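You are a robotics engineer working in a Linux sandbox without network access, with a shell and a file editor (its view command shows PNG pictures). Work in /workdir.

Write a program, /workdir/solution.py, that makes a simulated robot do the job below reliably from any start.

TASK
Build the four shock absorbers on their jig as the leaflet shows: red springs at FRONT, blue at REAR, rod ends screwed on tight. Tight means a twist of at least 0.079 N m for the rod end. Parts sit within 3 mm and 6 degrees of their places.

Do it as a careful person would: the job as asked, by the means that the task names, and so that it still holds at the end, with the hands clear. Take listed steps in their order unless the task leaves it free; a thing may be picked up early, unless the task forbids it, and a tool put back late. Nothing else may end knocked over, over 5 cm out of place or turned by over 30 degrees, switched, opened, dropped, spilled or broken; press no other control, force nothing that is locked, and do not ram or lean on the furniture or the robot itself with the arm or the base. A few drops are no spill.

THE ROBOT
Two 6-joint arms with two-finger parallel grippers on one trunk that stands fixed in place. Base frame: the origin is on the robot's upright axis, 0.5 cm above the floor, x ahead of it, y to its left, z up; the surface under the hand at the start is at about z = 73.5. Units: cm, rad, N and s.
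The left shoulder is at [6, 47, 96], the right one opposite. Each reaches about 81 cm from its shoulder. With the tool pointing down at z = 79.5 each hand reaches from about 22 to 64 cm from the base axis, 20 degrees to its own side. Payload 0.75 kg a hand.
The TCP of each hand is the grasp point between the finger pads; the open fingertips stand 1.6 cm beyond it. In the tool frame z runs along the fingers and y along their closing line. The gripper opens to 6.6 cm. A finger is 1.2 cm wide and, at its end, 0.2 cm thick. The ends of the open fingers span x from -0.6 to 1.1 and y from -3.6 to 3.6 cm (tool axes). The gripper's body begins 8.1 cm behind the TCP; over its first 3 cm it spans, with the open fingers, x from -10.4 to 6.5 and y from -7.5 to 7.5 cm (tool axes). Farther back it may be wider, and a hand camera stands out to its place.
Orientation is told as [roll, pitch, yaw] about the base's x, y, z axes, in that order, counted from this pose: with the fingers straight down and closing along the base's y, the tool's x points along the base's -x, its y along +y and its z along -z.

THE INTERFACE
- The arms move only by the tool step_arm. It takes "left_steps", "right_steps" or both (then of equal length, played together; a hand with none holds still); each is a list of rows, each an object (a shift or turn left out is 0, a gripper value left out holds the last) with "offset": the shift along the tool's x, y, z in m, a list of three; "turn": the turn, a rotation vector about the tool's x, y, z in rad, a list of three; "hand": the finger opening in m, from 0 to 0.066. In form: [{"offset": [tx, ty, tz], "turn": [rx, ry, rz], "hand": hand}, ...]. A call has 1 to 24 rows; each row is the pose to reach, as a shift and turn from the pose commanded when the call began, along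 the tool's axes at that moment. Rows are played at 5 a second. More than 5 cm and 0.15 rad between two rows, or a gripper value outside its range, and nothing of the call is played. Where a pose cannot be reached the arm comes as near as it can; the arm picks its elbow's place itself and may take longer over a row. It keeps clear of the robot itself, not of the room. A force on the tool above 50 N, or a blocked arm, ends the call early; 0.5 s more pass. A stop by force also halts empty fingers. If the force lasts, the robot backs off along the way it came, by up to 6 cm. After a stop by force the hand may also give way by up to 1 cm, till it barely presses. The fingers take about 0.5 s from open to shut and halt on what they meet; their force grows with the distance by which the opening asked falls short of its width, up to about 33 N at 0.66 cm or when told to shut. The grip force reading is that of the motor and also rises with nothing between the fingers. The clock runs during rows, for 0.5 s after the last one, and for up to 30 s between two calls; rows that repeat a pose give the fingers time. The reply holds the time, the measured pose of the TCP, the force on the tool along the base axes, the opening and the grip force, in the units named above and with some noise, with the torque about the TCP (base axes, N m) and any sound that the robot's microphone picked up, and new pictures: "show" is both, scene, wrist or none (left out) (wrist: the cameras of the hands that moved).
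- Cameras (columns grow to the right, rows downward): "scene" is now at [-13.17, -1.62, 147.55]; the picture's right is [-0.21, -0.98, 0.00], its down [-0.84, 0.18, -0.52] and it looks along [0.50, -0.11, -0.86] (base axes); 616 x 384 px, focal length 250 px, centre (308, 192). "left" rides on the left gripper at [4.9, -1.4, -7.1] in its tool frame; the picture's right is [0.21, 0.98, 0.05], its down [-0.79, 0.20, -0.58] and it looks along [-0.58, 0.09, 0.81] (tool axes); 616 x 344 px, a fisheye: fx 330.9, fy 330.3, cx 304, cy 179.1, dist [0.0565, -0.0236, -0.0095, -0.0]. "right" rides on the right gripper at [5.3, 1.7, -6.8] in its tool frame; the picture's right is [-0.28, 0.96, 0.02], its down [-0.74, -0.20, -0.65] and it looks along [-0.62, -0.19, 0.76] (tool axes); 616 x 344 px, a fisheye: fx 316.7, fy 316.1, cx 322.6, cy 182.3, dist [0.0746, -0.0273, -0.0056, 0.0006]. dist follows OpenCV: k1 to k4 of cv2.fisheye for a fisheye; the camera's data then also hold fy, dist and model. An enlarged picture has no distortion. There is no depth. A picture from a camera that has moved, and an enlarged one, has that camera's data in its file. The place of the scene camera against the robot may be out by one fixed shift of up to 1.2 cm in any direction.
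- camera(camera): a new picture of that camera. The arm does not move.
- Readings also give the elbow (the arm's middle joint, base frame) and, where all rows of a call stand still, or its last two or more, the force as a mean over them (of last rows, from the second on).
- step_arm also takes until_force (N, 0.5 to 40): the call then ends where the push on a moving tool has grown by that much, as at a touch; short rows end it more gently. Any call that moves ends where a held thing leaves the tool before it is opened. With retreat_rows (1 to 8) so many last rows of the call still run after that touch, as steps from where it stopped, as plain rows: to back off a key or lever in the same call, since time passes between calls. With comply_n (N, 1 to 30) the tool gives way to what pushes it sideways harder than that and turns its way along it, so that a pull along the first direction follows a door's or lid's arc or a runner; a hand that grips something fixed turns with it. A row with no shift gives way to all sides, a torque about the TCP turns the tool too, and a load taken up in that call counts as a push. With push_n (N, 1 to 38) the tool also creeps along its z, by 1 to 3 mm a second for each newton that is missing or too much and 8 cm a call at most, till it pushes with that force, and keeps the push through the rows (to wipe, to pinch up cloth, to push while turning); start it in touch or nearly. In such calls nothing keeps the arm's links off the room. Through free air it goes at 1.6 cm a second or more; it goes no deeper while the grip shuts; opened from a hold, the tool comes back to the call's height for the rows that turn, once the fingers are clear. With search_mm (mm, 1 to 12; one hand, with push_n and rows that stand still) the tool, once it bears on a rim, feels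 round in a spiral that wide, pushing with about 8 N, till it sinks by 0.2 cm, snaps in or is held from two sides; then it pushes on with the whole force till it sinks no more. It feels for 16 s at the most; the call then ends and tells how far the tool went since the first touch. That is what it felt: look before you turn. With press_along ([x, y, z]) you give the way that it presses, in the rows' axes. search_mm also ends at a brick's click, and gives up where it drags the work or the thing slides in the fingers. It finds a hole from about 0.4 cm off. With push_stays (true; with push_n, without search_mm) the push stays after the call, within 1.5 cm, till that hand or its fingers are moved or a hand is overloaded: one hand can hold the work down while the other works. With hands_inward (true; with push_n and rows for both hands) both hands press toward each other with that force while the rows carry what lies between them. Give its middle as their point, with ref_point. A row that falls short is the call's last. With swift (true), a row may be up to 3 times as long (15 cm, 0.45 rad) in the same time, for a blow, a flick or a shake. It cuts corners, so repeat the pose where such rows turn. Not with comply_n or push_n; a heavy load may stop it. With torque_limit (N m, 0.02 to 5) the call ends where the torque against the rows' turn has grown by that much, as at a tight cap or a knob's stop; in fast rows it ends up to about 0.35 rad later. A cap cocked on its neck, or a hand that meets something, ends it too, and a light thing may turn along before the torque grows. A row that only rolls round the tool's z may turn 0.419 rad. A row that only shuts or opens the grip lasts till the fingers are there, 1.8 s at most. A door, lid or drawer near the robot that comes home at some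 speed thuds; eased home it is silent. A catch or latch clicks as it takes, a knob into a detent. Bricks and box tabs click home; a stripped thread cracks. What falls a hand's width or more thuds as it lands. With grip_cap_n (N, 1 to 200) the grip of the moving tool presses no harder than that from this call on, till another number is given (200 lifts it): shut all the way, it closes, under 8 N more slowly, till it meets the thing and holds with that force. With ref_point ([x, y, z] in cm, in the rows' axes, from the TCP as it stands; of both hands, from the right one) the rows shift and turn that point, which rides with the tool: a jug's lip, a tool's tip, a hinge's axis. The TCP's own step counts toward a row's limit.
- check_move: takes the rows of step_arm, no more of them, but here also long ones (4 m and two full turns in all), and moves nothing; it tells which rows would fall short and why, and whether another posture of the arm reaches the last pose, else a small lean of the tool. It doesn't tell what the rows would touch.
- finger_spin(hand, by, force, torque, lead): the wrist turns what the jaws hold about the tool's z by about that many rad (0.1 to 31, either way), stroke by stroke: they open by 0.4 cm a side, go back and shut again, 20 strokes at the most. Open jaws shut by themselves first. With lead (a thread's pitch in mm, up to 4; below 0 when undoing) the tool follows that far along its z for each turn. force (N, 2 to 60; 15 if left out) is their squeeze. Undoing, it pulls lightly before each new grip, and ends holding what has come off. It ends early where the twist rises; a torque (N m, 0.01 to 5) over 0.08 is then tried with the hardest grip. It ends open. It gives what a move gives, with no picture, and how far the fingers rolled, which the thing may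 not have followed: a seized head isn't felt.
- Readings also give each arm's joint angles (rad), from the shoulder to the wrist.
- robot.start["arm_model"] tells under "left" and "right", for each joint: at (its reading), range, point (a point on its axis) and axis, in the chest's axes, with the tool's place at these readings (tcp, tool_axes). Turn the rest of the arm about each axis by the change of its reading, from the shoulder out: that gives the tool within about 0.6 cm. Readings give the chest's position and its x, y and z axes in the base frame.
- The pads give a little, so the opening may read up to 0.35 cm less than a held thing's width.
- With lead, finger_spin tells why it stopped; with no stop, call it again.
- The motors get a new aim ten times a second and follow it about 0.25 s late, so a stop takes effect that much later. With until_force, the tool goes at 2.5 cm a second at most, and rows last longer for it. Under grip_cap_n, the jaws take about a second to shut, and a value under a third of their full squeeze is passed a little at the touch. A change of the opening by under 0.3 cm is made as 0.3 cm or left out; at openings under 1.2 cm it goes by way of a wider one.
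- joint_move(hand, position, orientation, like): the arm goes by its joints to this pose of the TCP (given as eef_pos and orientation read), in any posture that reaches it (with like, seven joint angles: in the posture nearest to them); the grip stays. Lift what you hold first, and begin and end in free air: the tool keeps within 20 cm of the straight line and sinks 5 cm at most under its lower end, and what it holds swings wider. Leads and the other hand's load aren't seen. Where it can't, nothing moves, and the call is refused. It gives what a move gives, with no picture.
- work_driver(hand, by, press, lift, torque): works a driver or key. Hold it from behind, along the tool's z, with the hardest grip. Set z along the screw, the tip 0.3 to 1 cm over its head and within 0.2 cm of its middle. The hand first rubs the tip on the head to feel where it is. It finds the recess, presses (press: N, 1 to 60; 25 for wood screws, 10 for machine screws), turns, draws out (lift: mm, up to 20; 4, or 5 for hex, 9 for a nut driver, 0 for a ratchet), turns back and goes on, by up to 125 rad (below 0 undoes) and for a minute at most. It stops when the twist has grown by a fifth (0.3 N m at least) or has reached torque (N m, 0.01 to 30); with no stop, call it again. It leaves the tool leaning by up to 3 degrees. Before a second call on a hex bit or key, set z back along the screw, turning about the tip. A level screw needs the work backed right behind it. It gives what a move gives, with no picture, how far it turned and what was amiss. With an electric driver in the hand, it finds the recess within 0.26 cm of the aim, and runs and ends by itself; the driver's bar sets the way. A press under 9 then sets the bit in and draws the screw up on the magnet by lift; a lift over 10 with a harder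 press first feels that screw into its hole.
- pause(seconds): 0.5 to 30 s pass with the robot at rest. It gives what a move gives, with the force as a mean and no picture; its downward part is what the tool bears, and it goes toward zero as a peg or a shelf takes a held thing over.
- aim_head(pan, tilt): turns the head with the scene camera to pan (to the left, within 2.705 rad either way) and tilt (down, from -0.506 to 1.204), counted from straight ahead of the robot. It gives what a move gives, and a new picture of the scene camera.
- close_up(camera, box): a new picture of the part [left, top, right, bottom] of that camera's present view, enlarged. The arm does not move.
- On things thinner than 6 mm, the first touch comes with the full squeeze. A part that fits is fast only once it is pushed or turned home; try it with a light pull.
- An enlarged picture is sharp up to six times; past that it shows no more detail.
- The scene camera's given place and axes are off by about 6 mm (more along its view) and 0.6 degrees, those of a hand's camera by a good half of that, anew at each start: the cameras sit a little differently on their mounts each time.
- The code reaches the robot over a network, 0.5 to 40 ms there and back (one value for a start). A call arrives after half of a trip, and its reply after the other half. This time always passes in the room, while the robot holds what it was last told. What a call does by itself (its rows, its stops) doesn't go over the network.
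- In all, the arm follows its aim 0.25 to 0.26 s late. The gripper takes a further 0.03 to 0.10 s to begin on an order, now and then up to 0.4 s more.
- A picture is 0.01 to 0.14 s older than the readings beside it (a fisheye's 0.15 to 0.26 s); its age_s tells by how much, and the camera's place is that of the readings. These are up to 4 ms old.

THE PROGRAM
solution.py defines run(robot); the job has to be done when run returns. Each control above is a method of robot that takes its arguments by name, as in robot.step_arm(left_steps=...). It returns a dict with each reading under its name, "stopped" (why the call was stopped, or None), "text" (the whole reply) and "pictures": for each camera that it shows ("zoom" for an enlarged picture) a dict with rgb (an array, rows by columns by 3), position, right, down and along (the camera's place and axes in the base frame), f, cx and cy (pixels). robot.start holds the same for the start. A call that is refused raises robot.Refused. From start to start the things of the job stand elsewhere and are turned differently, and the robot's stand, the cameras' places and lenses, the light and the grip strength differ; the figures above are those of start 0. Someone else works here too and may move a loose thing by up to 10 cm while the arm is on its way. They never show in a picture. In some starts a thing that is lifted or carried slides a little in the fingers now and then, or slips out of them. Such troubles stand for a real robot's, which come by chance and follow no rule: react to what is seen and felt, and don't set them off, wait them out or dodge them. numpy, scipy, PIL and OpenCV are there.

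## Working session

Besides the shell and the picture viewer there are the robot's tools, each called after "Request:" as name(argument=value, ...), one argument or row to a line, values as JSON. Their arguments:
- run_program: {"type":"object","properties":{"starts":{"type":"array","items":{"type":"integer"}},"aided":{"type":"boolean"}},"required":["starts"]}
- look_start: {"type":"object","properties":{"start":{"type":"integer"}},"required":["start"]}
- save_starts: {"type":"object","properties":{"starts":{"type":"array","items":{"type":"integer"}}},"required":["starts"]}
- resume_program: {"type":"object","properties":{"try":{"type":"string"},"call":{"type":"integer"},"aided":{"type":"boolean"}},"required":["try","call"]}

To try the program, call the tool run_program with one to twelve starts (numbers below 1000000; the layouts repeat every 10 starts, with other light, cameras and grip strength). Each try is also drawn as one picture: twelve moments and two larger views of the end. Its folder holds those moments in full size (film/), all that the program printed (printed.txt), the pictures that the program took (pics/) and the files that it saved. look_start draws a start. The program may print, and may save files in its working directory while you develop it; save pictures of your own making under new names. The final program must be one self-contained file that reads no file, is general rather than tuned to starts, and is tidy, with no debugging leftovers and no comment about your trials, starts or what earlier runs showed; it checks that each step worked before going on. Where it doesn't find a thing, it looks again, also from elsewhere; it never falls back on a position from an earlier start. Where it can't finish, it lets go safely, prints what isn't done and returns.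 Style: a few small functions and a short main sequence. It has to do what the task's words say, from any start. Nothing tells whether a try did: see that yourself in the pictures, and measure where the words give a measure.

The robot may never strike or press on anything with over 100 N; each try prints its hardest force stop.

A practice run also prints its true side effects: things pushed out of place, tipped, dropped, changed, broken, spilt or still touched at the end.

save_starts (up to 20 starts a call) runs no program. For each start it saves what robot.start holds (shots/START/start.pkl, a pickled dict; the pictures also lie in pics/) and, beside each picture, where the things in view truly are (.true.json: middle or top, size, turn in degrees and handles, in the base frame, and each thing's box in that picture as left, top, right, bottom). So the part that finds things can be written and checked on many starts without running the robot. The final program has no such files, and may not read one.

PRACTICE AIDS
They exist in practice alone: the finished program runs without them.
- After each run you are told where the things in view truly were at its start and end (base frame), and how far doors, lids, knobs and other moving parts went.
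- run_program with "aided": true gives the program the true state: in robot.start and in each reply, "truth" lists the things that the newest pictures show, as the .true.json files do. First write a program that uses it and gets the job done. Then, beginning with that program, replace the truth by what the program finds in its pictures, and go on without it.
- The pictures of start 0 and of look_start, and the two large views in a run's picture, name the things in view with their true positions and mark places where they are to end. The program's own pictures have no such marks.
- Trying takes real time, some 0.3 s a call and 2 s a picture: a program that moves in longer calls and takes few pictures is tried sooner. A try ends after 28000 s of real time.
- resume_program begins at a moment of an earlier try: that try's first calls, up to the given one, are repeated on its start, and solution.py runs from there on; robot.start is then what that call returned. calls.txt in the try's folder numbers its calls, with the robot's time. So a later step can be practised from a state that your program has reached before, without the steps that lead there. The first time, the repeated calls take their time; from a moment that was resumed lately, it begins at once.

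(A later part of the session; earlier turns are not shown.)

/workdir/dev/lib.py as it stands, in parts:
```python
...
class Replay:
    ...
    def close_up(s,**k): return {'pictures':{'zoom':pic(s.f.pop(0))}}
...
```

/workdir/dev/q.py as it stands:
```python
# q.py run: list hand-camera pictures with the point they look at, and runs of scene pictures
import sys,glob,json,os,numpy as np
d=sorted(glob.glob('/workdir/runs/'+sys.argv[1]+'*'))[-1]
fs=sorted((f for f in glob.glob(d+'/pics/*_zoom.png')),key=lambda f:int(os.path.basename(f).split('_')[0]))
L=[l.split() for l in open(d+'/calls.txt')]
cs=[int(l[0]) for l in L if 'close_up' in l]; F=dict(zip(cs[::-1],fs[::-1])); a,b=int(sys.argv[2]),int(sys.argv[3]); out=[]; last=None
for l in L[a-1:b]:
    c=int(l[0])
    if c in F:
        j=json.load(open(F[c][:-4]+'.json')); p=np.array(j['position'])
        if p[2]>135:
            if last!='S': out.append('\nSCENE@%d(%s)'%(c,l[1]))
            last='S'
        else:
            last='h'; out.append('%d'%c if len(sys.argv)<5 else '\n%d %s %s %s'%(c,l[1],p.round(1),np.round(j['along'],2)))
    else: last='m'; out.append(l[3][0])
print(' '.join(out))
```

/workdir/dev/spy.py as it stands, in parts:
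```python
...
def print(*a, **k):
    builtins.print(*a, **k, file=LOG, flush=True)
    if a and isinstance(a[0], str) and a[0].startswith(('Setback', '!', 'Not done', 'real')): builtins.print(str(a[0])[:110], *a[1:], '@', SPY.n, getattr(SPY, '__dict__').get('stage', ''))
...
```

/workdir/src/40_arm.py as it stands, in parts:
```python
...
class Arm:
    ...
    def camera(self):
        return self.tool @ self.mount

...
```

View /workdir/dev/b.png

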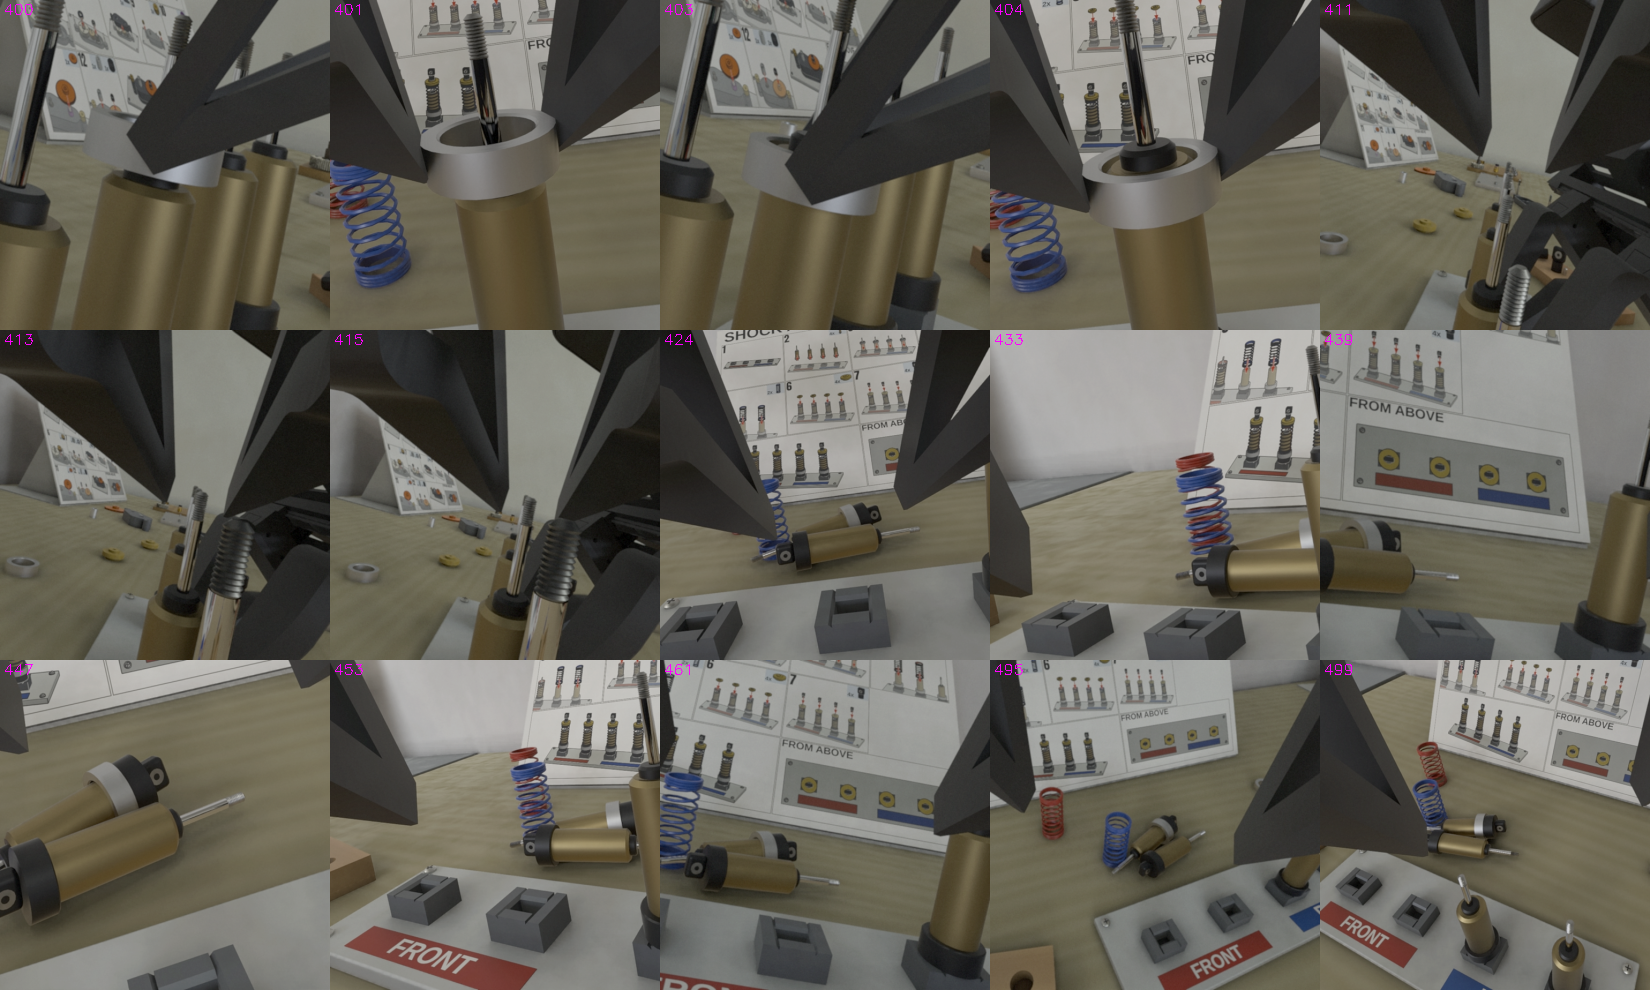

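View /workdir/dev/a.png

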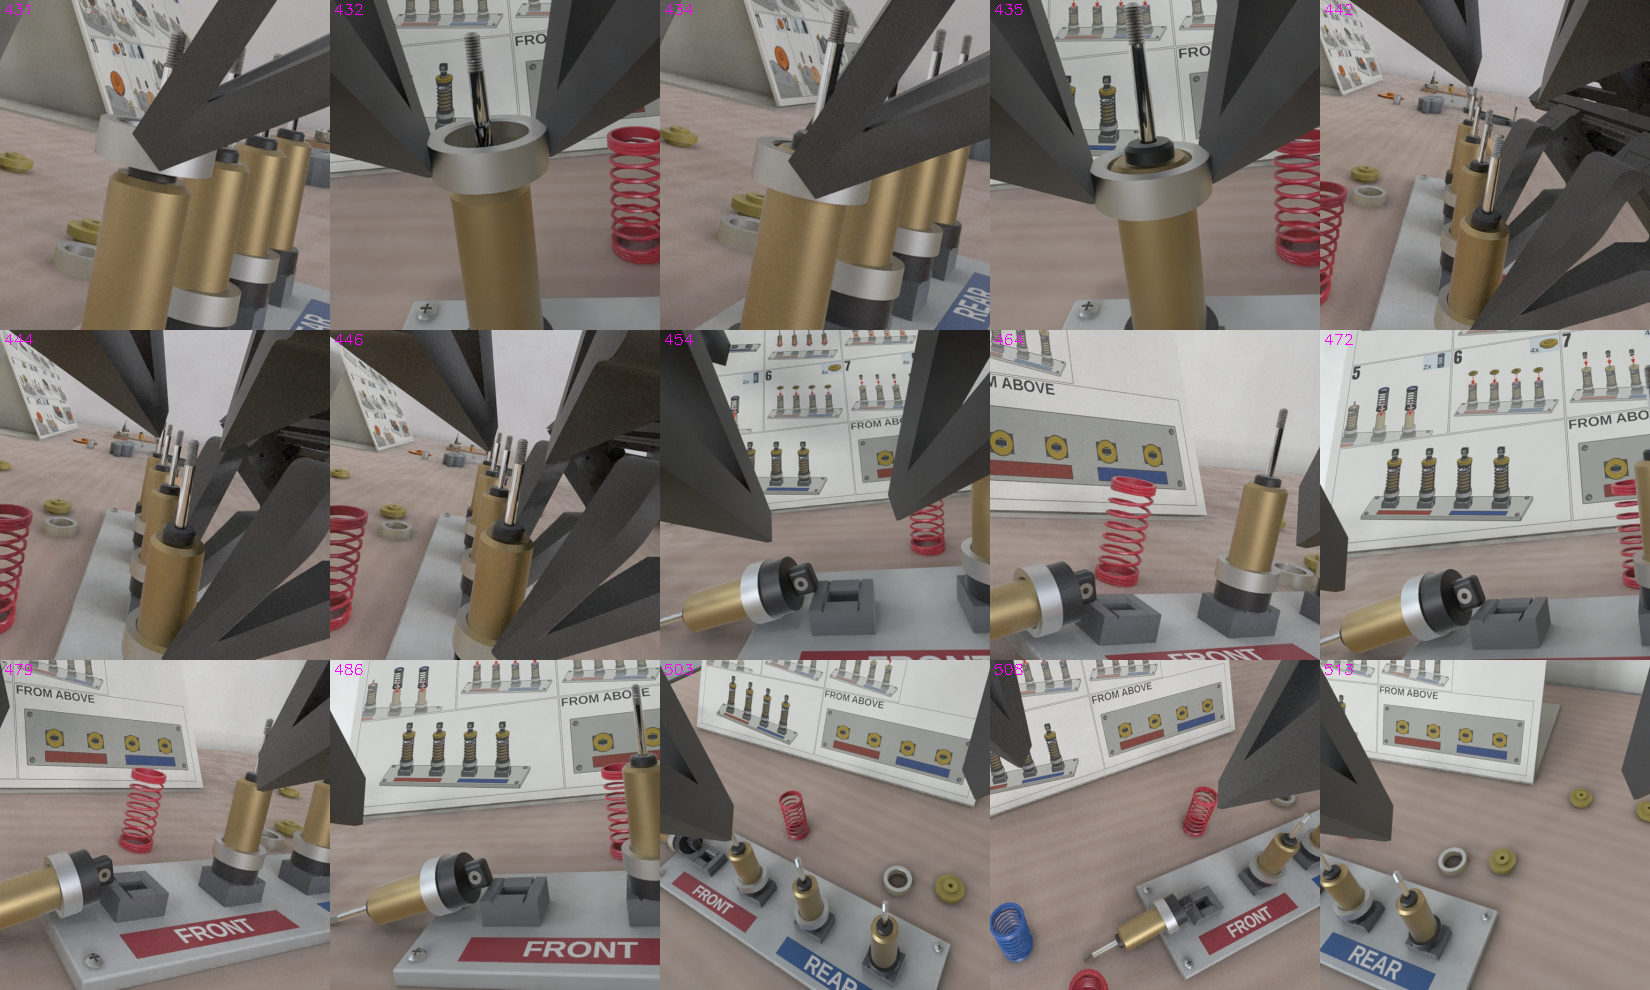

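```bash
cd /workdir/runs && for d in 056_start*; do echo "== $d"; awk '/^-- ready collar/{printf "\n%s ", $4} /^-- (red|blue|cup|rod|damper|collar)/{on=0} /^steady/{on=1} on&&/^steady|pinch|cover|sight moved|^seat/{printf "%s | ", $0}' $d/log.txt | sed 's/  */ /g; s/\[ /[/g; s/seat collar .//' | cut -c1-230; echo; done | grep -v '^$'; ls /workdir/runs | sed 's/_start/:/' | awk -F: '$1>=50{a[$1]=a[$1]" "$2} END{for(k in a) print k, a[k]}' | sort
```

```text
== 056_start72
1 steady 0.0 [-0.66 1.21 0.85 -1.48 0.88 1.91] | pinch [-0.12 -0.14 0.18] 0.29 375 |  [0.03 -0.01 -0.01] 0.81 0.81 380 | 
2 steady 0.51 [-1.08 1.23 0.81 -1.46 -0.47 1.25] | pinch [0.18 0.17 0. ] 0.29 422 |  [-0. -0. -0.01] 0.84 0.84 427 | 
0 steady 0.19 [-0.55 1.21 0.71 -1.08 1.19 1.76] | pinch [0.32 0.37 0.22] 0.31 477 |  [0. -0.02 -0.02] 0.9 0.9 482 | 
3 steady 1.21 None | cover 0.08874003858753099 [0.04 0.04 -2.44] 514 |  [-0. -0.01 0.01] 0.88 0.88 517 | 
== 056_start73
1 steady 0.12 [0.6 1.13 0.9 1.15 1.04 -1.8 ] | pinch [-0.04 0.11 0.03] 0.3 324 |  [0. 0.02 -0.01] 0.85 0.85 329 | 
2 steady 0.25 [0.5 1.01 1.14 1.18 1.07 -1.97] | pinch [0.31 0.1 0.04] 0.32 378 |  [-0. -0. 0.01] 0.82 0.82 383 | 
0 steady 0.0 [-0.46 1.08 0.98 -1.07 1.28 1.98] | pinch [-0.57 -0.89 0.09] 0.28 429 |  [-0.01 0.02 -0. ] 0.75 0.75 434 | 
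3 steady 0.0 [-1.03 1.13 1.02 -0.8 -0.29 0.7 ] | pinch [-0.21 -0.07 0. ] 0.28 473 |  [0. 0. -0.01] 0.75 0.75 478 | 
== 056_start74
1 steady 0.5 [-0.6 1.31 0.46 -1.03 1.21 1.58] | pinch [0.1 0.01 0.12] 0.38 412 |  [-0. 0.04 -0.01] 0.88 0.88 417 | 
2 steady 0.1 [-0.83 1.13 0.82 -0.98 0.39 1.16] | pinch [0.01 -0.02 0.12] 0.34 471 |  [-0.01 0.04 -0. ] 0.92 0.92 476 | 
0 steady 0.0 [-0.48 1.12 0.84 -1.08 1.22 1.81] | pinch [0.1 -0. 0.1] 0.38 519 |  [-0. 0.03 0.01] 0.87 0.87 524 | 
3 steady 1.09 [-1.03 1.36 0.48 1.08 0.22 -1.15] | pinch [0.13 0.06 0.03] 0.34 569 |  [-0.04 -0.01 -0.02] 0.82 0.82 574 | 
== 056_start75
1 steady 0.26 [-0.57 1.33 0.49 -1.05 1.2 1.63] | pinch [0.04 -0.18 0.06] 0.32 329 |  [0. -0.01 0.01] 0.91 0.91 334 | 
2 steady 0.27 [-0.71 1.33 0.48 -1.03 0.87 1.4 ] | sight moved [-0.04 0.9 0.06] 376 | pinch [0.35 -0.43 -0.06] 0.28 380 |  [0. -0.02 0.01] 0.92 0.92 385 | 
0 steady 0.0 [-0.47 1.16 0.83 -1.09 1.2 1.85] | pinch [-0.19 -0.91 0.12] 0.32 435 |  [0. -0.01 -0. ] 0.91 0.91 440 | 
3 steady 0.2 [-1.04 1.36 0.55 1.41 0.35 -1.54] | pinch [0.05 -0.13 0.13] 0.32 485 |  [-0.01 -0.01 -0.04] 0.85 0.85 490 | 
== 056_start76
== 056_start77
1 steady 1.22 None | cover 0.3880137545544642 [0.08 0.14 -1.09] 307 |  [-0.01 -0.02 0. ] 0.87 0.87 310 | 
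2 steady 1.22 None | cover 0.2615844833048442 [0.15 -0.01 -1.22] 363 |  [0.01 0.02 -0.01] 0.83 0.83 366 | 
0 steady 0.09 [-0.78 1.29 0.66 -1.51 0.46 1.69] | pinch [-0.32 -0.03 -0.1 ] 0.38 407 |  [0. -0. -0.01] 0.73 0.73 412 | 
3 steady 1.22 None | cover 0.31490067480118 [0.14 0.01 -1.29] 446 |  [0.01 0.02 -0.01] 0.84 0.84 449 | 
== 056_start78
1 steady 0.0 [0.56 0.97 1.2 1.34 0.77 -1.88] | pinch [0.14 0.01 0.06] 0.26 415 |  [0.01 0.03 -0.01] 0.86 0.86 420 | 
2 steady 0.4 [-0.73 1.28 0.69 -1.45 0.73 1.77] | pinch [-0.1 -0.19 0.16] 0.29 464 |  [0.01 -0. -0.05] 0.73 0.73 469 | 
0 steady 0.0 [-0.53 1.06 1.01 -1.19 0.95 1.81] | pinch [0.31 0.01 0.1 ] 0.26 511 |  [0. -0. -0.03] 0.79 0.79 516 | 
3 steady 0.22 [-1.06 1.36 0.53 1.35 0.31 -1.46] | pinch [0.07 0.02 0.09] 0.29 558 |  [0.01 0.01 -0.02] 0.78 0.78 563 | 
== 056_start79
1 steady 0.28 [-0.53 1.17 0.82 -1.1 1.16 1.82] | pinch [0.38 0.39 0.07] 0.34 370 |  [-0. 0. -0.01] 0.86 0.86 375 | 
2 steady 0.11 [0.5 1.13 0.91 1.13 1.12 -1.85] | pinch [0.08 0.24 0.24] 0.31 428 |  [0. 0.01 -0.02] 0.81 0.81 433 | 
0 steady 0.0 [-0.46 1.09 0.87 -0.8 1.27 -1.33] | pinch [0.04 -0.25 0.06] 0.31 482 |  [-0.02 0.04 -0.01] 0.87 0.87 487 | 
3 steady 0.46 [-0.98 1.17 0.96 -0.72 -0.25 0.64] | pinch [0.94 0.5 0.1 ] 0.31 532 |  [0.03 0.01 -0.01] 0.75 0.75 537 | 
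== 056_start80
1 steady 0.14 [-0.58 1.26 0.62 -1.06 1.23 1.73] | pinch [-0.09 -0.08 -0.11] 0.31 367 |  [-0. 0.03 -0.01] 0.86 0.86 372 | 
2 steady 0.11 [-0.73 1.16 0.84 -1.18 0.72 1.58] | pinch [-0.08 -0.09 -0.03] 0.31 415 |  [-0. 0.01 -0.01] 0.86 0.86 420 | 
0 steady 0.0 [-0.46 1.14 0.87 -1.07 1.26 1.9 ] | pinch [-0.08 -0.17 -0.14] 0.31 462 |  [-0. 0.01 -0.02] 0.87 0.87 467 | 
3 steady 0.1 [-1.06 1.21 0.86 -1.19 -0.3 1.06] | pinch [-0.2 -0.19 0.09] 0.31 506 |  [-0.02 -0.01 -0.05] 0.79 0.79 511 | 
== 056_start81
1 steady 0.0 [-0.58 1.21 0.81 -1.45 0.87 1.86] | pinch [-0.2 -0.21 0.05] 0.3 420 |  [0. -0.01 -0.02] 0.9 0.9 425 | 
2 steady 0.23 [-0.76 1.29 0.53 -0.87 0.57 1.08] | pinch [-0.01 -0.19 0.04] 0.27 470 |  [0.01 -0. -0.03] 0.77 0.77 475 | 
0 steady 0.0 [-0.51 1.05 1.01 -1.21 0.87 1.76] | pinch [0.09 -0.05 0.02] 0.3 516 |  [-0.01 0.03 0. ] 0.89 0.89 521 | 
3 steady 1.21 None | cover 0.1321909362232816 [0.01 0.07 -2.17] 582 |  [0. 0.03 -0.01] 0.9 0.9 586 | 
== 056_start82
1 steady 0.0 [-0.69 1.19 0.76 -1.14 0.84 1.6 ] | pinch [0.05 -0.03 0.03] 0.29 323 |  [0. -0.01 -0.02] 0.73 0.73 328 | 
2 steady 0.0 [-1.04 1.19 0.9 -1.19 -0.33 1.04] | pinch [-0.35 -0.18 0.03] 0.31 374 |  [-0.02 -0.02 -0.04] 0.82 0.82 379 | 
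0 steady 0.0 [-0.59 1.06 1.04 -1.23 0.88 1.81] | pinch [-0.12 0.81 0.1 ] 0.26 424 |  [-0. 0.02 -0.02] 0.8 0.8 429 | 
3 steady 1.22 None | cover 0.21589177575754093 [0.15 0.08 -2.29] 466 |  [-0.01 -0.03 0.01] 0.85 0.85 470 | 
== 056_start87
1 steady 1.22 None | cover -0.03414207097850408 [0.08 0.04 -1.58] 310 |  [-0.01 -0.02 0.01] 0.9 0.9 313 | 
2 steady 1.22 None | cover 0.09496705432383123 [0.17 -0.03 -1.6 ] 347 |  [-0.02 -0.03 -0.01] 0.91 0.91 350 | 
0 steady 0.02 [-0.81 1.25 0.75 1.45 -0.31 -1.32] | pinch [-0.05 0.03 -0.18] 0.34 386 |  [-0. -0. -0.04] 0.85 0.85 391 | 
3 steady 1.22 None | cover 0.15944319755629976 [0.05 0.03 -1.36] 430 |  [0.01 0.02 -0.01] 0.83 0.83 433 | 
050  100 101 102 103 104 105 106 107 108 109 112 117
051  52 53 54 56 57 58 59 61
052  62 63 64 65 66 67 68 69 70 71
053  11 12 17 47 52 57 61 67 7
054  12
055  12
056  72 73 74 75 76 77 78 79 80 81 82 87
057  81
058  83 84 85 86 88 89 90 91 92 97
```

```bash
cd /workdir/dev && python3 q.py 058_start84 400 425 v | grep '\['; python3 q.py 058_start92 431 455 v | grep '\['; cat ../src/30_vision.py; grep -n "^ROD = \|^DAMPER = \|^EYE = " -A4 ../src/20_shapes.py; grep -n "def fingers_shape" -B3 -A28 ../src/20_shapes.py; cat lib.py | cut -c1-200 | sed -n 1,200p | grep -n "^def " 
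```

```text
400 526.6 [44.3 18.8 85.7] [ 0.44 -0.89  0.05] 
401 526.8 [40.5 -3.  87.1] [ 0.97  0.04 -0.22] s 
403 529.1 [44.3 18.8 85.7] [ 0.44 -0.89  0.05] 
404 529.3 [40.4 -3.1 85.9] [ 0.97  0.04 -0.23] s s j j j p 
411 540.6 [50.5 12.4 88.9] [ 0.05 -1.    0.03] s 
413 542.5 [50.4  9.8 86.9] [ 0.05 -1.    0.03] s 
415 544.0 [50.2  9.3 86.7] [ 0.05 -1.    0.03] s s s s s s s s 
424 556.0 [37.8 -3.5 85.3] [ 0.98  0.04 -0.22] p
431 565.6 [44.3 22.  84.4] [ 0.39 -0.92 -0.07] 
432 565.8 [40.  -0.2 85.4] [ 0.97  0.05 -0.24] s 
434 568.1 [44.3 22.  84.4] [ 0.39 -0.92 -0.07] 
435 568.2 [40.  -0.2 84.3] [ 0.97  0.06 -0.24] s s j j j p 
442 581.4 [51.9 15.2 87.4] [-0.15 -0.98 -0.09] s 
444 583.3 [51.4 12.6 85.4] [-0.15 -0.99 -0.09] s 
446 584.8 [51.3 12.1 84.9] [-0.15 -0.99 -0.09] s s s s s s s 
454 595.4 [37.4 -0.7 83.8] [ 0.97  0.06 -0.23] p


# ---------------------------------------------------------------- pictures

RAY_STEPS = np.r_[np.geomspace(0.06, 1.5, 14), np.arange(1.8, 12, 0.4)]
# Shares of an outline that meet edges in a picture.
FAINTLY, FAIRLY, CLEARLY = 0.3, 0.4, 0.55


def best_first(pairs):
    return sorted(pairs, key=lambda pair: -pair[1])


def camera_pose(picture):
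    axes = np.c_[picture["right"], picture["down"], picture["along"]]
    return pose(picture["position"], Rotation.from_matrix(axes).as_matrix())


def box_round(pixel, size, picture):
    """A box of that size round the pixel, pushed inside the picture."""
    half = np.array(size) / 2
    centre = np.clip(pixel, half, np.array(picture["rgb"].shape[1::-1]) - half)
    return np.r_[centre - half, centre + half].tolist()


class View:
    """An enlarged picture and the pose of its camera."""

    def __init__(self, picture, camera):
        self.camera = camera
        self.focal, self.centre = picture["f"], np.array([picture["cx"], picture["cy"]])
        self.rgb = picture["rgb"]
        self.size = np.array(self.rgb.shape[1::-1])
        self.image = cv2.GaussianBlur(20 * np.sqrt(self.rgb.astype(np.float32) + 10), (0, 0), 0.9)
        self.noise = max(np.median(norm(self.image[::3, 2:] - self.image[::3, :-2], axis=2)), 0.8)
        self.maps = {}

    def project(self, points):
        local = (points - self.camera[:3, 3]) @ self.camera[:3, :3]
        return local[..., :2] / np.maximum(local[..., 2:], 0.01) * self.focal + self.centre

    def shows(self, pixels):
        return np.all((pixels > 3) & (pixels < self.size - 4), axis=-1)

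    def on_level(self, pixels, height):
        """The points at that height which these pixels show."""
        rays = np.c_[(np.atleast_2d(pixels) - self.centre) / self.focal, np.ones(np.size(pixels) // 2)]
        rays = rays @ self.camera[:3, :3].T
        return self.camera[:3, 3] + rays * (height - self.camera[2, 3]) / rays[:, 2:]

    def hidden(self, points, things):
        rays = points[:, None] + RAY_STEPS[:, None] * unit(self.camera[:3, 3] - points)[:, None]
        return np.any([thing.contains(rays).any(1) for thing in things], axis=0)

    def outline(self, thing, others=()):
        """Points and tangents of the thing's edges that no solid hides."""
        edges = thing.shape.edges
        points = apply(thing.pose, edges[:, :3] * thing.scale)
        tangents, radius = edges[:, 3:6] @ thing.pose[:3, :3].T, edges[:, 6:] * thing.scale
        toward = self.camera[:3, 3] - points
        toward -= tangents * np.sum(toward * tangents, 1, keepdims=True)
        ratio = np.clip(radius / norm(toward, axis=1, keepdims=True), -1, 1)
        points += radius * (np.cross(tangents, unit(toward)) * np.sqrt(1 - ratio ** 2) + unit(toward) * ratio)
        keep = (np.abs(ratio[:, 0]) < 1) & ~self.hidden(points, [thing, *others])
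        return points[keep], tangents[keep]

    def normals(self, points, tangents):
        along = unit(self.project(points + 0.01 * tangents) - self.project(points))
        return along[:, ::-1] * [-1, 1]

    def gradients(self):
        """How surely each pixel lies on an edge, and twice the angle of that edge's normal."""
        dx, dy = (cv2.Sobel(self.image, -1, *order, scale=0.25 / float(self.noise)) for order in ((1, 0), (0, 1)))
        xx, yy, xy = (np.einsum("ijk,ijk->ij", a, b) for a, b in ((dx, dx), (dy, dy), (dx, dy)))
        return (xx + yy) / (xx + yy + 16), np.arctan2(2 * xy, xx - yy)

    def edge_maps(self, slack):
        """For eight directions, how surely an edge lies within some pixels, in percent."""
        if slack not in self.maps:
            (strength, direction), maps = self.gradients, np.zeros((8, *self.size[::-1] + 2), np.int8)
            disc = cv2.getStructuringElement(cv2.MORPH_ELLIPSE, (2 * slack + 1,) * 2)
            for k in range(8):
                edges = strength * np.maximum(200 * np.cos(direction - k * np.pi / 4) - 100, 0)
                maps[k, 1:-1, 1:-1] = cv2.GaussianBlur(cv2.dilate(edges, disc), (0, 0), 0.7 * slack) + 0.5
            self.maps[slack] = maps - ((maps.sum(0, np.int16) + 8) // 16).astype(np.int8)
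        return self.maps[slack]

    def scan(self, thing, shifts, slack, others=(), samples=120):
        """How well the thing's outline, as far as it is in view, meets the picture's edges at each of the shifts."""
        points, tangents = self.outline(thing, others)
        shown = np.flatnonzero(self.shows(self.project(points)))
        if len(shown) < 12:
            return -1e-6 * norm(shifts, axis=1)
        chosen = shown[np.linspace(0, len(shown) - 1, min(samples, len(shown))).astype(int)]
        bins = np.round(heading(self.normals(points[chosen], tangents[chosen]).T) * 8 / np.pi).astype(int) % 8
        points, shifts = apply(inv(self.camera), points[chosen]), shifts @ self.camera[:3, :3]
        maps, scores = self.edge_maps(slack), []
        for some in np.array_split(shifts.astype(np.float32), len(shifts) // 500 + 1):
            *across, depth = some.T[:, :, None] + points.T.astype(np.float32)[:, None]
            u, v = (np.clip(x / depth * float(self.focal) + float(centre + 1.5), 0, int(size) + 1).astype(int)
                    for x, centre, size in zip(across, self.centre, self.size))
            scores.append(maps[bins, v, u].mean(1) / 100)
        return np.concatenate(scores)

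    def best_shift(self, thing, shifts, *options):
        """The thing at the best of the shifts, and its score."""
        scores = self.scan(thing, shifts, *options)
        return thing.shifted(shifts[scores.argmax()]), scores.max()

    def crossings(self, pixels, normals, reach):
        """Offsets and weights of the picture's edges along the normals."""
        steps = np.arange(-reach - 2, reach + 3)
        lines = (pixels[:, None] + steps[:, None] * normals[:, None]).astype(np.float32)
        colours = cv2.remap(self.image, lines, None, cv2.INTER_LINEAR, borderMode=cv2.BORDER_REPLICATE)
        slope = norm(colours[:, 2:] - colours[:, :-2], axis=2) / self.noise
        before, peak, after = slope[:, :-2], slope[:, 1:-1], slope[:, 2:]
        offsets = steps[2:-2] + np.clip(0.5 * (before - after) / np.minimum(before - 2 * peak + after, -1e-6), -1, 1)
        return offsets, (peak > before) * (peak >= after) * peak ** 4 / (peak ** 4 + 3.5 ** 4)

    def fit(self, thing, others=(), reach=6.0, sigma=(1, 1, 1, 0.1, 0.1, 0.1), centre=None):
        """The thing moved so that its outline lies on the picture's edges, and the share that does.

        sigma tells how far it may be shifted and turned, reach how many pixels it may be off."""
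        centre = thing.pose[:3, 3] if centre is None else centre
        prior, change, fitted = np.diag(1 / np.square(sigma)), np.zeros(6), thing
        for width in np.geomspace(reach, 0.8, 2 + int(np.log2(reach))):
            points, tangents = self.outline(fitted, others)
            inside = self.shows(self.project(points))
            if inside.sum() < 12:
                return thing, 0.0
            points, normals = points[inside], self.normals(points[inside], tangents[inside])
            pixels = self.project(points)
            offsets, strength = self.crossings(pixels, normals, int(3 * width) + 1)
            slope = np.array([np.sum((self.project(points + 1e-3 * axis) - pixels) * normals, 1)
                              for axis in np.eye(3)]).T / 1e-3
            jacobian, step = np.c_[slope, np.cross(points - centre - change[:3], slope)], np.zeros(6)
            for _ in range(12):
                match = strength * np.exp(-0.5 * ((offsets - (jacobian @ step)[:, None]) / width) ** 2)
                weights = match / (match.sum(1, keepdims=True) + 0.3) / width ** 2
                step = np.linalg.solve(jacobian.T * weights.sum(1) @ jacobian + prior,
                                       jacobian.T @ np.sum(weights * offsets, 1) - prior @ change)
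            change += step
            fitted = thing.at(moved(thing.pose, change[:3], change[3:], centre))
        return fitted, match.max(1).sum() / max(len(points), 25)

    def sweep(self, thing, radius, layer=0.0):
        """Shifts across the line of sight to the thing, and how many pixels they lie apart."""
        ray = thing.middle - self.camera[:3, 3]
        pixel = norm(ray) / self.focal
        slack = int(np.clip(radius / pixel / 15, 2, 5))
        across = span(radius, slack * pixel)
        return grid([layer], across, across) @ np.linalg.svd(ray[None])[2], slack

    def offset(self, things, radius, others=()):
        """The shift at which the things, moved together, best meet the picture's edges."""
        shifts, slack = self.sweep(things[0], radius)
        return shifts[sum(self.scan(thing, shifts, slack, [*things, *others]) for thing in things).argmax()]

    def find(self, thing, radius, others=(), depth=0.0, **options):
        """As fit, for a thing that may be so far off across the line of sight and along it."""
        fits = []
        for layer in span(depth, 0.03 * norm(thing.middle - self.camera[:3, 3])):
            shifts, slack = self.sweep(thing, radius, layer)
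            fits.append(self.fit(self.best_shift(thing, shifts, slack, others)[0], others, 2 * slack, **options))
        return best_first(fits)[0]

    def seek(self, thing, radius, others=(), **options):
        """As find, but where the thing does not show clearly it searches farther."""
        near = self.find(thing, radius, others, **options)
        far = near if near[1] > CLEARLY else self.find(thing, 3 * radius, others, radius, **options)
        return far if far[1] > max(near[1], FAIRLY) + 0.1 else near


178:DAMPER = Shape("damper",
179-               [*[cylinder(*step) for step in DAMPER_STEPS], circle(0.815, 7), circle(0.5, 7.4), circle(0.1, 10.6),
180-                *eye_edges(DAMPER_EYE, 0.585, 0.433)],
181-               [*[tube(*step) for step in DAMPER_STEPS], tube(1.25, 2, 2.18), tube(0.815, 6, 7), tube(0.5, 7, 7.4),
182-                block(*DAMPER_EYE)],
--
185:ROD = Shape("damper's rod", [DAMPER.edges[DAMPER.edges[:, 2] > 5.5]], DAMPER.solids, DAMPER.balls)
186:EYE = Shape("eye", [cylinder(*DAMPER_STEPS[0]), *eye_edges(DAMPER_EYE, 0.585, 0.433)], DAMPER.solids, DAMPER.balls)
187-
188-
93-
94-
95-@functools.lru_cache
96:def fingers_shape(width):
97-    """The fingertips in the tool frame, with balls round the whole hand."""
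98-    edges, balls = [], [row_of_balls((x, -6, -10, 2.5), (x, 6, -10, 2.5), 5) for x in (-1.5, 1.5)]
99-    balls += [row_of_balls((0, 0, -14, 4.5), (0, 0, -20, 4.5), 3), (-8, -1.5, -13, 3.6), (-8, 1.5, -13, 3.6)]
100-    for side in (1, -1):
101-        tip, back, window = ((np.array(points) + (0, width / 2, 0)) * (1, side, 1) for points in (
102-            [(-0.156, -0.01, 1.6), (0.85, -0.01, 1.6), (0.85, 0.16, 1.6), (-0.156, 0.16, 1.6)],
103-            [(-1.2, 0.281, -1.4), (1.435, 0.281, -1.4), (1.45, 1.44, -1.4), (-1.3, 1.44, -1.4)],
104-            [(0.24, 0.164, -0.19), (-0.185, 0.281, -1.4), (0.47, 0.281, -1.4)]))
105-        edges += [line(a, b, 20) for a, b in zip(tip, back)] + [line(tip[0], tip[1], 14), line(tip[1], tip[2], 3)]
106-        edges += [line(window[0], corner, 10) for corner in window[1:]]
107-        for depth in (0.1, 0.45, 0.9, 1.5, 2.3, 3.3, 4.6, 6.2, 8.0):
108-            radius, flare = min(0.09 + 0.17 * depth, 1.2), min(depth, 6.2)
109-            y = side * (width / 2 + 0.07 * flare + radius)
110-            balls.append(row_of_balls((radius - 0.2 - 0.4 * flare, y, 1.6 - depth, radius),
111-                                      (0.88 + 0.28 * flare - radius, y, 1.6 - depth, radius), 3))
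112-
113-    def inside(p):
114-        x, y, depth = p[..., 0], np.abs(p[..., 1]) - width / 2, 1.6 - p[..., 2]
115-        return ((depth > 0) & (depth < 7) & (y > 0.02 + 0.097 * depth) & (y < 0.13 + 0.427 * depth)
116-                & (x > -0.13 - 0.348 * depth) & (x < 0.82 + 0.195 * depth))
117-    return Shape("fingers", edges, [inside], balls)
118-
119-
120-def reframed(name, shape, frame):
121-    """The same shape, set into other axes."""
122-    edges = np.c_[apply(frame, shape.edges[:, :3]), shape.edges[:, 3:6] @ frame[:3, :3].T, shape.edges[:, 6]]
123-    return Shape(name, [edges], [Thing(shape, frame, 1.0).contains], [placed(frame, shape.balls)])
124-
5:def camT(p): return pose(p['position'],Rotation.from_matrix(np.c_[p['right'],p['down'],p['along']]).as_matrix())
6:def draw(v,things,others=(),gain=1.4,crop=None,k=1,col=(0,255,0)):
16:def outline_all(v,thing):
25:def shapefit(build,g,free,obs,widths=(6,4,2.5,1.5,1,1),extra=None,sig=None,gsig=0.3):
44:def load(d=''):
46:def unpack(p): return View(dict(p,rgb=cv2.imdecode(p['png'],1)),p['camera'].copy())
47:def gm(v,g=.7): return np.clip(255*(v.rgb[:,:,::-1]/255.)**g,0,255).astype(np.uint8)
50:def ut(p): return p and Thing(SH[p[0]] if isinstance(p[0],str) else fingers_shape(p[0]),p[1].copy(),p[2])
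51:def show(recs,out='a.png',cols=5,size=400,gain=1.4,key='found',dots=True):
59:def pan(s):
62:def pic(f):
82:def pan2(s):
84:def world(s):
87:def arms_of(R,name=None):
92:def ut(p): return obstacle(p[0]) if p and isinstance(p[0],np.ndarray) else p and Thing(SH[p[0]] if isinstance(p[0],str) else fingers_shape(p[0]),p[1].copy(),p[2])
93:def bench_at(R,name):
98:def rec(*a,**k): pass
99:def raw(run,call):
104:def big(v,things,others=(),crop=280,k=2,g=.55):
109:def pt(t): return t.shape.name,t.pose.copy(),t.scale
110:def pack(v): return None
111:def overviews(run):
126:def first_views(part=0,parts=1):
```

```bash
cd /workdir && cp solution.py dev/tidy_058.py && cat > solution.py <<'EOF'
import numpy as np
def show(robot, tag, r):
    print(tag, r['left_eef_pos'], r['left_width'], r['left_force'], r['right_eef_pos'], r['right_width'], [l for l in r['text'].split('\n') if 'sound' in l.lower() or 'hear' in l.lower()])
    robot.camera(camera='left'); robot.camera(camera='right')
    r = robot.close_up(camera='scene', box=[235, 145, 338, 209])
    print('   ', [(t.get('name', '')[:3], t['middle']) for t in r.get('truth') or [] if 'damper' in str(t) and 'middle' in t and t['middle'][1] > -5])
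def run(robot):
    show(robot, 'start', robot.start)
    show(robot, 'open r', robot.step_arm(right_steps=[{'hand': 0.044}] * 2))
    show(robot, 'back r', robot.step_arm(right_steps=[{'offset': [0, 0, -z]} for z in (.015, .028, .037, .04, .04)]))
    show(robot, 'open l', robot.step_arm(left_steps=[{'hand': 0.0174}] * 2))
    show(robot, 'back l', robot.step_arm(left_steps=[{'offset': [0, 0, -z]} for z in (.018, .035, .049, .057, .06, .06)]))
EOF
```

```text
(no output)
```

Request:
resume_program(
  try="058_start84",
  call=419,
  aided=true,
)

```text
start 84: the program ran to its end; ended at 556 s after 19 calls; force stops 0; side effects: the hand isn't clear of sk damper0; picture: runs/059_start84/film.png
truly, at the start (base frame, cm): damper middle [46.4, 26.2, 81.0], turned -148.0 degrees; preload collar middle [42.4, -47.5, 75.0], turned -163.0 degrees; red coil spring middle [60.0, -0.5, 77.7], turned 88.0 degrees; yellow spring cup middle [41.5, -10.1, 75.2], turned -71.0 degrees; damper middle [53.1, 24.4, 81.0], turned 30.0 degrees; preload collar middle [67.4, -32.4, 75.0], turned 88.0 degrees; red coil spring middle [67.6, 9.9, 77.7], turned -71.0 degrees; yellow spring cup middle [58.8, -9.1, 75.2], turned 66.0 degrees; damper middle [44.6, 19.6, 81.0], turned -49.0 degrees; preload collar middle [64.0, -23.0, 75.0], turned -86.0 degrees; blue coil spring middle [53.6, 33.4, 77.7], turned 132.0 degrees; yellow spring cup middle [52.9, -45.7, 75.2], turned 170.0 degrees; damper middle [51.3, 17.8, 81.0], turned -15.0 degrees; preload collar middle [31.0, -29.6, 75.0], turned 132.0 degrees; blue coil spring middle [59.6, 5.1, 77.7], turned -71.0 degrees; yellow spring cup middle [57.0, -34.8, 75.2], turned -15.0 degrees
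truly, at the end (base frame, cm): damper middle [49.9, 5.4, 81.2], turned -93.0 degrees; preload collar middle [42.4, -47.5, 75.0], turned -163.0 degrees; red coil spring middle [34.0, 0.3, 77.7], turned 35.0 degrees; yellow spring cup middle [41.5, -10.1, 75.2], turned -71.0 degrees; damper middle [49.2, -17.1, 81.2], turned -92.0 degrees; preload collar middle [49.6, -2.2, 78.3], turned 146.0 degrees; red coil spring middle [67.6, 9.9, 77.7], turned -71.0 degrees; yellow spring cup middle [30.0, -3.5, 75.2], turned 36.0 degrees; damper middle [49.4, -9.6, 81.2], turned -92.0 degrees; preload collar middle [64.0, -23.0, 75.0], turned -86.0 degrees; blue coil spring middle [53.6, 33.4, 77.7], turned 132.0 degrees; yellow spring cup middle [52.9, -45.7, 75.2], turned 170.0 degrees; damper middle [49.6, -2.2, 81.2], turned -92.0 degrees; preload collar middle [31.0, -29.6, 75.0], turned 132.0 degrees; blue coil spring middle [59.6, 5.1, 77.7], turned -71.0 degrees; yellow spring cup middle [57.0, -34.8, 75.2], turned -15.0 degrees
start [49.58, -1.12, 86.44] 0.36 [-17.7, 11.1, 3.2] [48.94, -2.23, 80.18] 2.94 []
    []
open r [49.58, -1.12, 86.44] 0.36 [-17.6, 11.7, 2.3] [48.94, -2.3, 80.17] 4.42 []
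    []
back r [49.58, -1.12, 86.44] 0.36 [-16.3, 10.8, 2.4] [46.15, -3.32, 80.66] 4.42 []
    []
open l [49.57, -1.12, 86.44] 1.76 [1.1, -1.0, 0.3] [46.14, -3.32, 80.66] 4.42 []
    []
back l [50.55, 3.44, 87.65] 1.76 [17.7, -12.1, -4.8] [46.14, -3.32, 80.66] 4.42 []
    []
```

```bash
cd /workdir && cp dev/tidy_058.py solution.py; ls runs/059_start84/pics | grep png | tr '\n' ' '; cat dev/tile.py
```

```text
467_left.png 468_right.png 469_zoom.png 471_left.png 472_right.png 473_zoom.png 475_left.png 476_right.png 477_zoom.png 479_left.png 480_right.png 481_zoom.png 483_left.png 484_right.png 485_zoom.png import sys, cv2, numpy as np
def tile(files,out,cols=2,scale=1.0):
    ims=[cv2.imread(f) if isinstance(f,str) else f for f in files]
    if scale!=1: ims=[cv2.resize(i,None,fx=scale,fy=scale,interpolation=cv2.INTER_AREA if scale<1 else cv2.INTER_CUBIC) for i in ims]
    h=max(i.shape[0] for i in ims); w=max(i.shape[1] for i in ims)
    rows=(len(ims)+cols-1)//cols
    o=np.zeros((h*rows,w*cols,3),np.uint8)
    for k,i in enumerate(ims):
        o[k//cols*h:k//cols*h+i.shape[0],k%cols*w:k%cols*w+i.shape[1]]=i
        if isinstance(files[k],str): cv2.putText(o,files[k].split('/')[-1][:-4],(k%cols*w+3,k//cols*h+12),0,0.4,(0,255,0),1)
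    cv2.imwrite(out,o)
if __name__=='__main__':
    tile(sys.argv[4:],sys.argv[1],int(sys.argv[2]),float(sys.argv[3]))
```

```bash
cd /workdir/dev && P=../runs/059_start84/pics; python3 tile.py a.png 3 0.9 $P/467_left.png $P/468_right.png $P/469_zoom.png $P/479_left.png $P/480_right.png $P/481_zoom.png $P/483_left.png $P/484_right.png $P/485_zoom.png
```

```text
(no output)
```

View /workdir/dev/a.png

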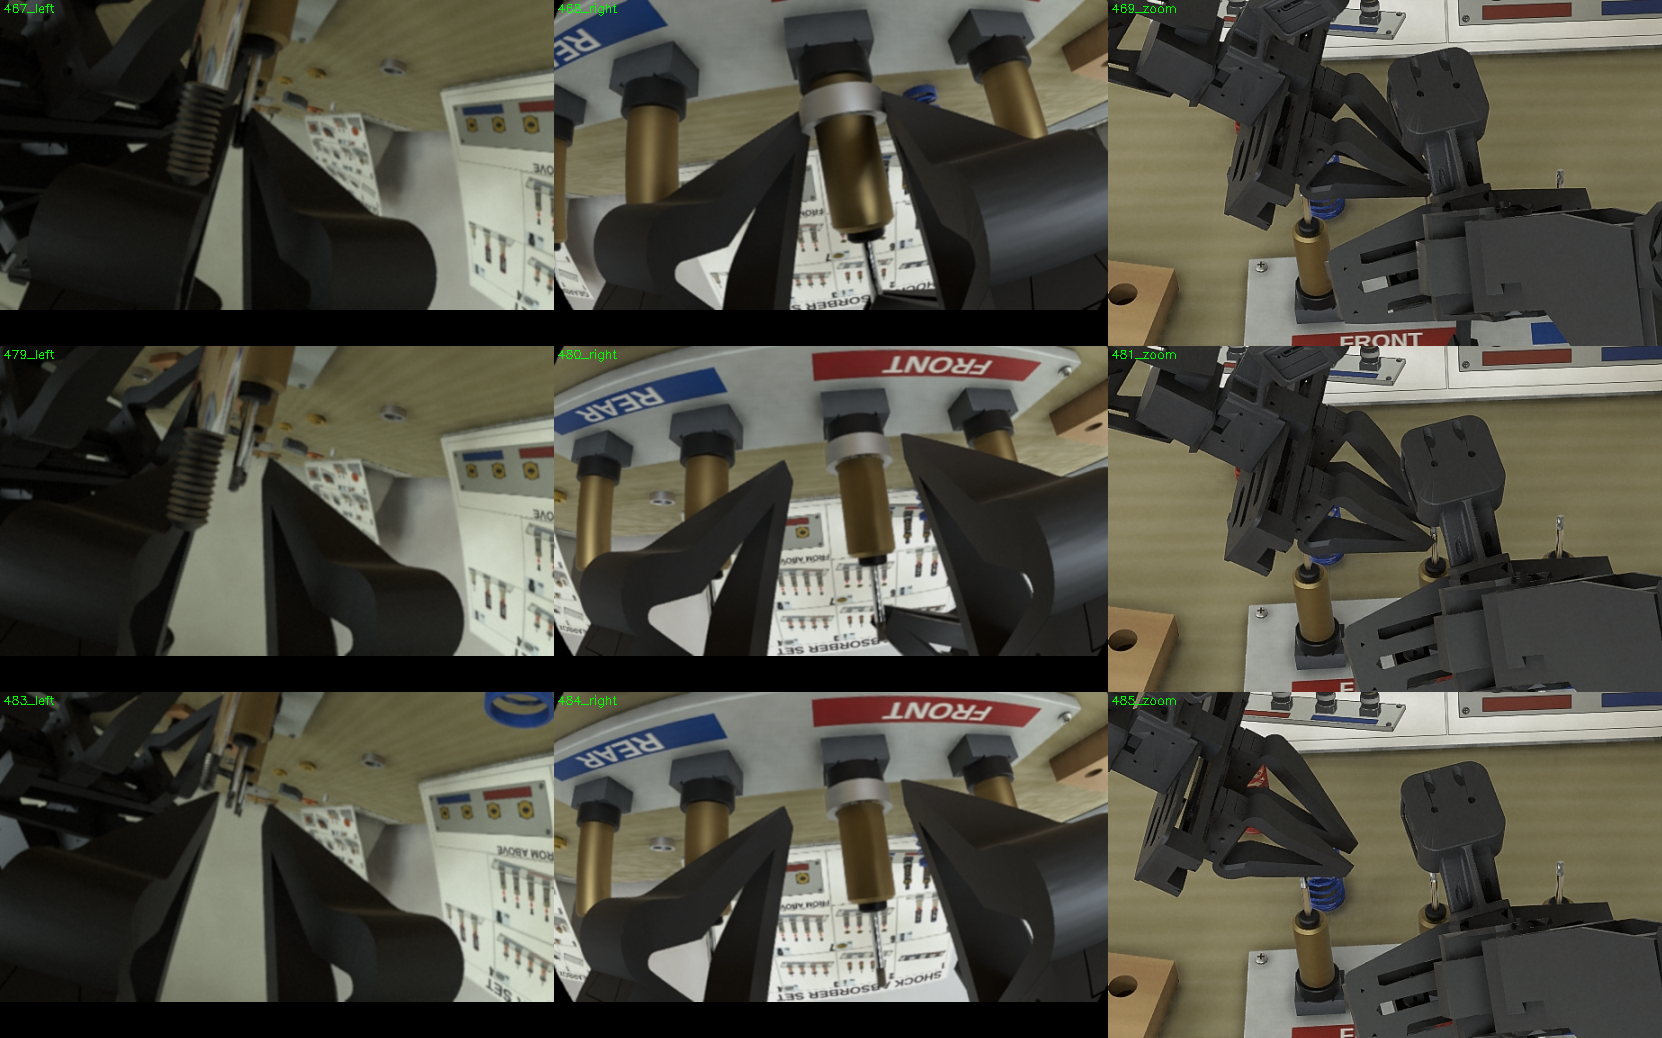

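```bash
cd /workdir/runs; ls | sed 's/_start/:/' | awk -F: '$1>=28&&$1<50{a[$1]=a[$1]" "$2} END{for(k in a) print k, a[k]}' | sort | tr '\n' ';'; echo; for f in $(grep -l "collar does not show in its seat" 0[345]*/log.txt); do echo "== $f"; grep -B7 -m1 "Setback: the collar does not show in its seat" $f | cut -c1-170; done; for r in 04 050 051 052 053 056; do echo $r $(cat $r*/log.txt | grep -c '^-- ready collar'); done; ls -t ../dev/*.py | head -30 | tr '\n' ' '
```

```text
028  0 3 5 9;029  3 5;030  9;031  9;032  0 3 42 45;033  0;034  3;035  3;036  41 42 44 47;037  41;038  41;039  41;040  3 41 44 51;041  41 46 48 49;042  41 46 48 49;043  41 46 48 49;044  41 46 48 49;045  41 46 48 49;046  41 46 48 49;047  10 13 15 19;048  10 13 15 19;049  12 16 18 19;
== 036_start41/log.txt
    l [0.03 0.04 1.36] 0.82 0.76 [-0.  0.]    r [ 0.04 -0.23  1.4 ] 0.82 0.72 [-0.  0.]  => [ 0.11 -0.22  1.36] err [-0.09  0.09  0.07] 307
    l [-0.01  0.26  0.36] 0.7 0.74 [-0.  0.]    r [-0.05  0.02  0.4 ] 0.81 0.66 [-0.  0.]  => [0.06 0.04 0.33] err [-0.1   0.07  0.06] 311
  peck [ 0.27  0.08 -0.12]
  wiggle [ 0.09 -0.05 -0.96]
    l [-0.05  0.24 -0.93] 0.74 0.78 [0. 0.]    r [-0.09 -0.03 -0.91] 0.73 0.67 [0. 0.]  => [ 0.03 -0.01 -0.96] err [-0.03  0.03  0.06] 315
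  down 0.6 [-0.06 -0.07 -0.32]
seat collar 1 [-0.33 -0.08  0.27] 0.26 0.26 319
Setback: the collar does not show in its seat
== 036_start44/log.txt
    l [0.08 0.35 1.42] 0.74 0.69 [0. 0.]    r [ 0.03 -0.03  1.36] 0.77 0.66 [0. 0.]  => [-0.01 -0.03  1.41] err [0.03 0.09 0.06] 351
    l [0.15 0.29 0.29] 0.74 0.64 [-0. -0.]    r [-0.05  0.01  0.33] 0.73 0.65 [-0. -0.]  => [0.08 0.01 0.26] err [-0.03  0.02  0.1 ] 355
  peck [ 0.16  0.09 -0.27]
  wiggle [ 0.08 -0.12 -0.72]
    l [ 0.1   0.24 -0.63] 0.66 0.58 [-0. -0.]    r [ 0.01 -0.03 -0.71] 0.52 0.62 [-0. -0.]  => [ 0.04 -0.03 -0.67] err [ 0.07 -0.06  0.03] 359
  down 0.6 [-0.11 -0.04 -0.34]
seat collar 1 [ 0.05 -0.01  0.15] 0.37 0.37 363
Setback: the collar does not show in its seat
== 052_start67/log.txt
    l [0.16 0.29 1.43] 0.79 0.66 [-0.  0.]    r [0.11 0.   1.41] 0.76 0.46 [-0.  0.]  => [ 0.13 -0.01  1.42] err [-0.   -0.04  0.09] 351
    l [0.03 0.31 0.38] 0.75 0.71 [-0. -0.]    r [-0.08  0.07  0.39] 0.75 0.63 [-0. -0.]  => [-0.    0.02  0.34] err [ 0.01 -0.06  0.12] 355
  peck [ 0.18  0.19 -0.5 ]
    l [ 0.1   0.61 -0.43] 0.77 0.72 [-0. -0.]    r [-0.28  0.25 -0.39] 0.73 0.43 [-0. -0.]  => [ 0.05  0.03 -0.52] err [0.13 0.1  0.14] 358
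  down 0.6 [ 0.07  0.02 -0.2 ]
steady 2 None
seat collar 0 [-0.38  0.03  0.09] 0.33 0.33 362
Setback: the collar does not show in its seat
04 94
050 0
051 32
052 39
053 19
056 44
../dev/tidy_058.py ../dev/q.py ../dev/spy.py ../dev/sim.py ../dev/lib.py ../dev/t23.py ../dev/t22.py ../dev/m5.py ../dev/sim6.py ../dev/t21.py ../dev/m6.py ../dev/t19.py ../dev/t20.py ../dev/t18.py ../dev/t17.py ../dev/t16.py ../dev/state.py ../dev/t15.py ../dev/tidy.py ../dev/t14.py ../dev/m10.py ../dev/sim5.py ../dev/t13.py ../dev/sim4.py ../dev/sim3d.py ../dev/sim3.py ../dev/t12.py ../dev/tfind.py ../dev/tseat.py ../dev/mkseats.py 
```

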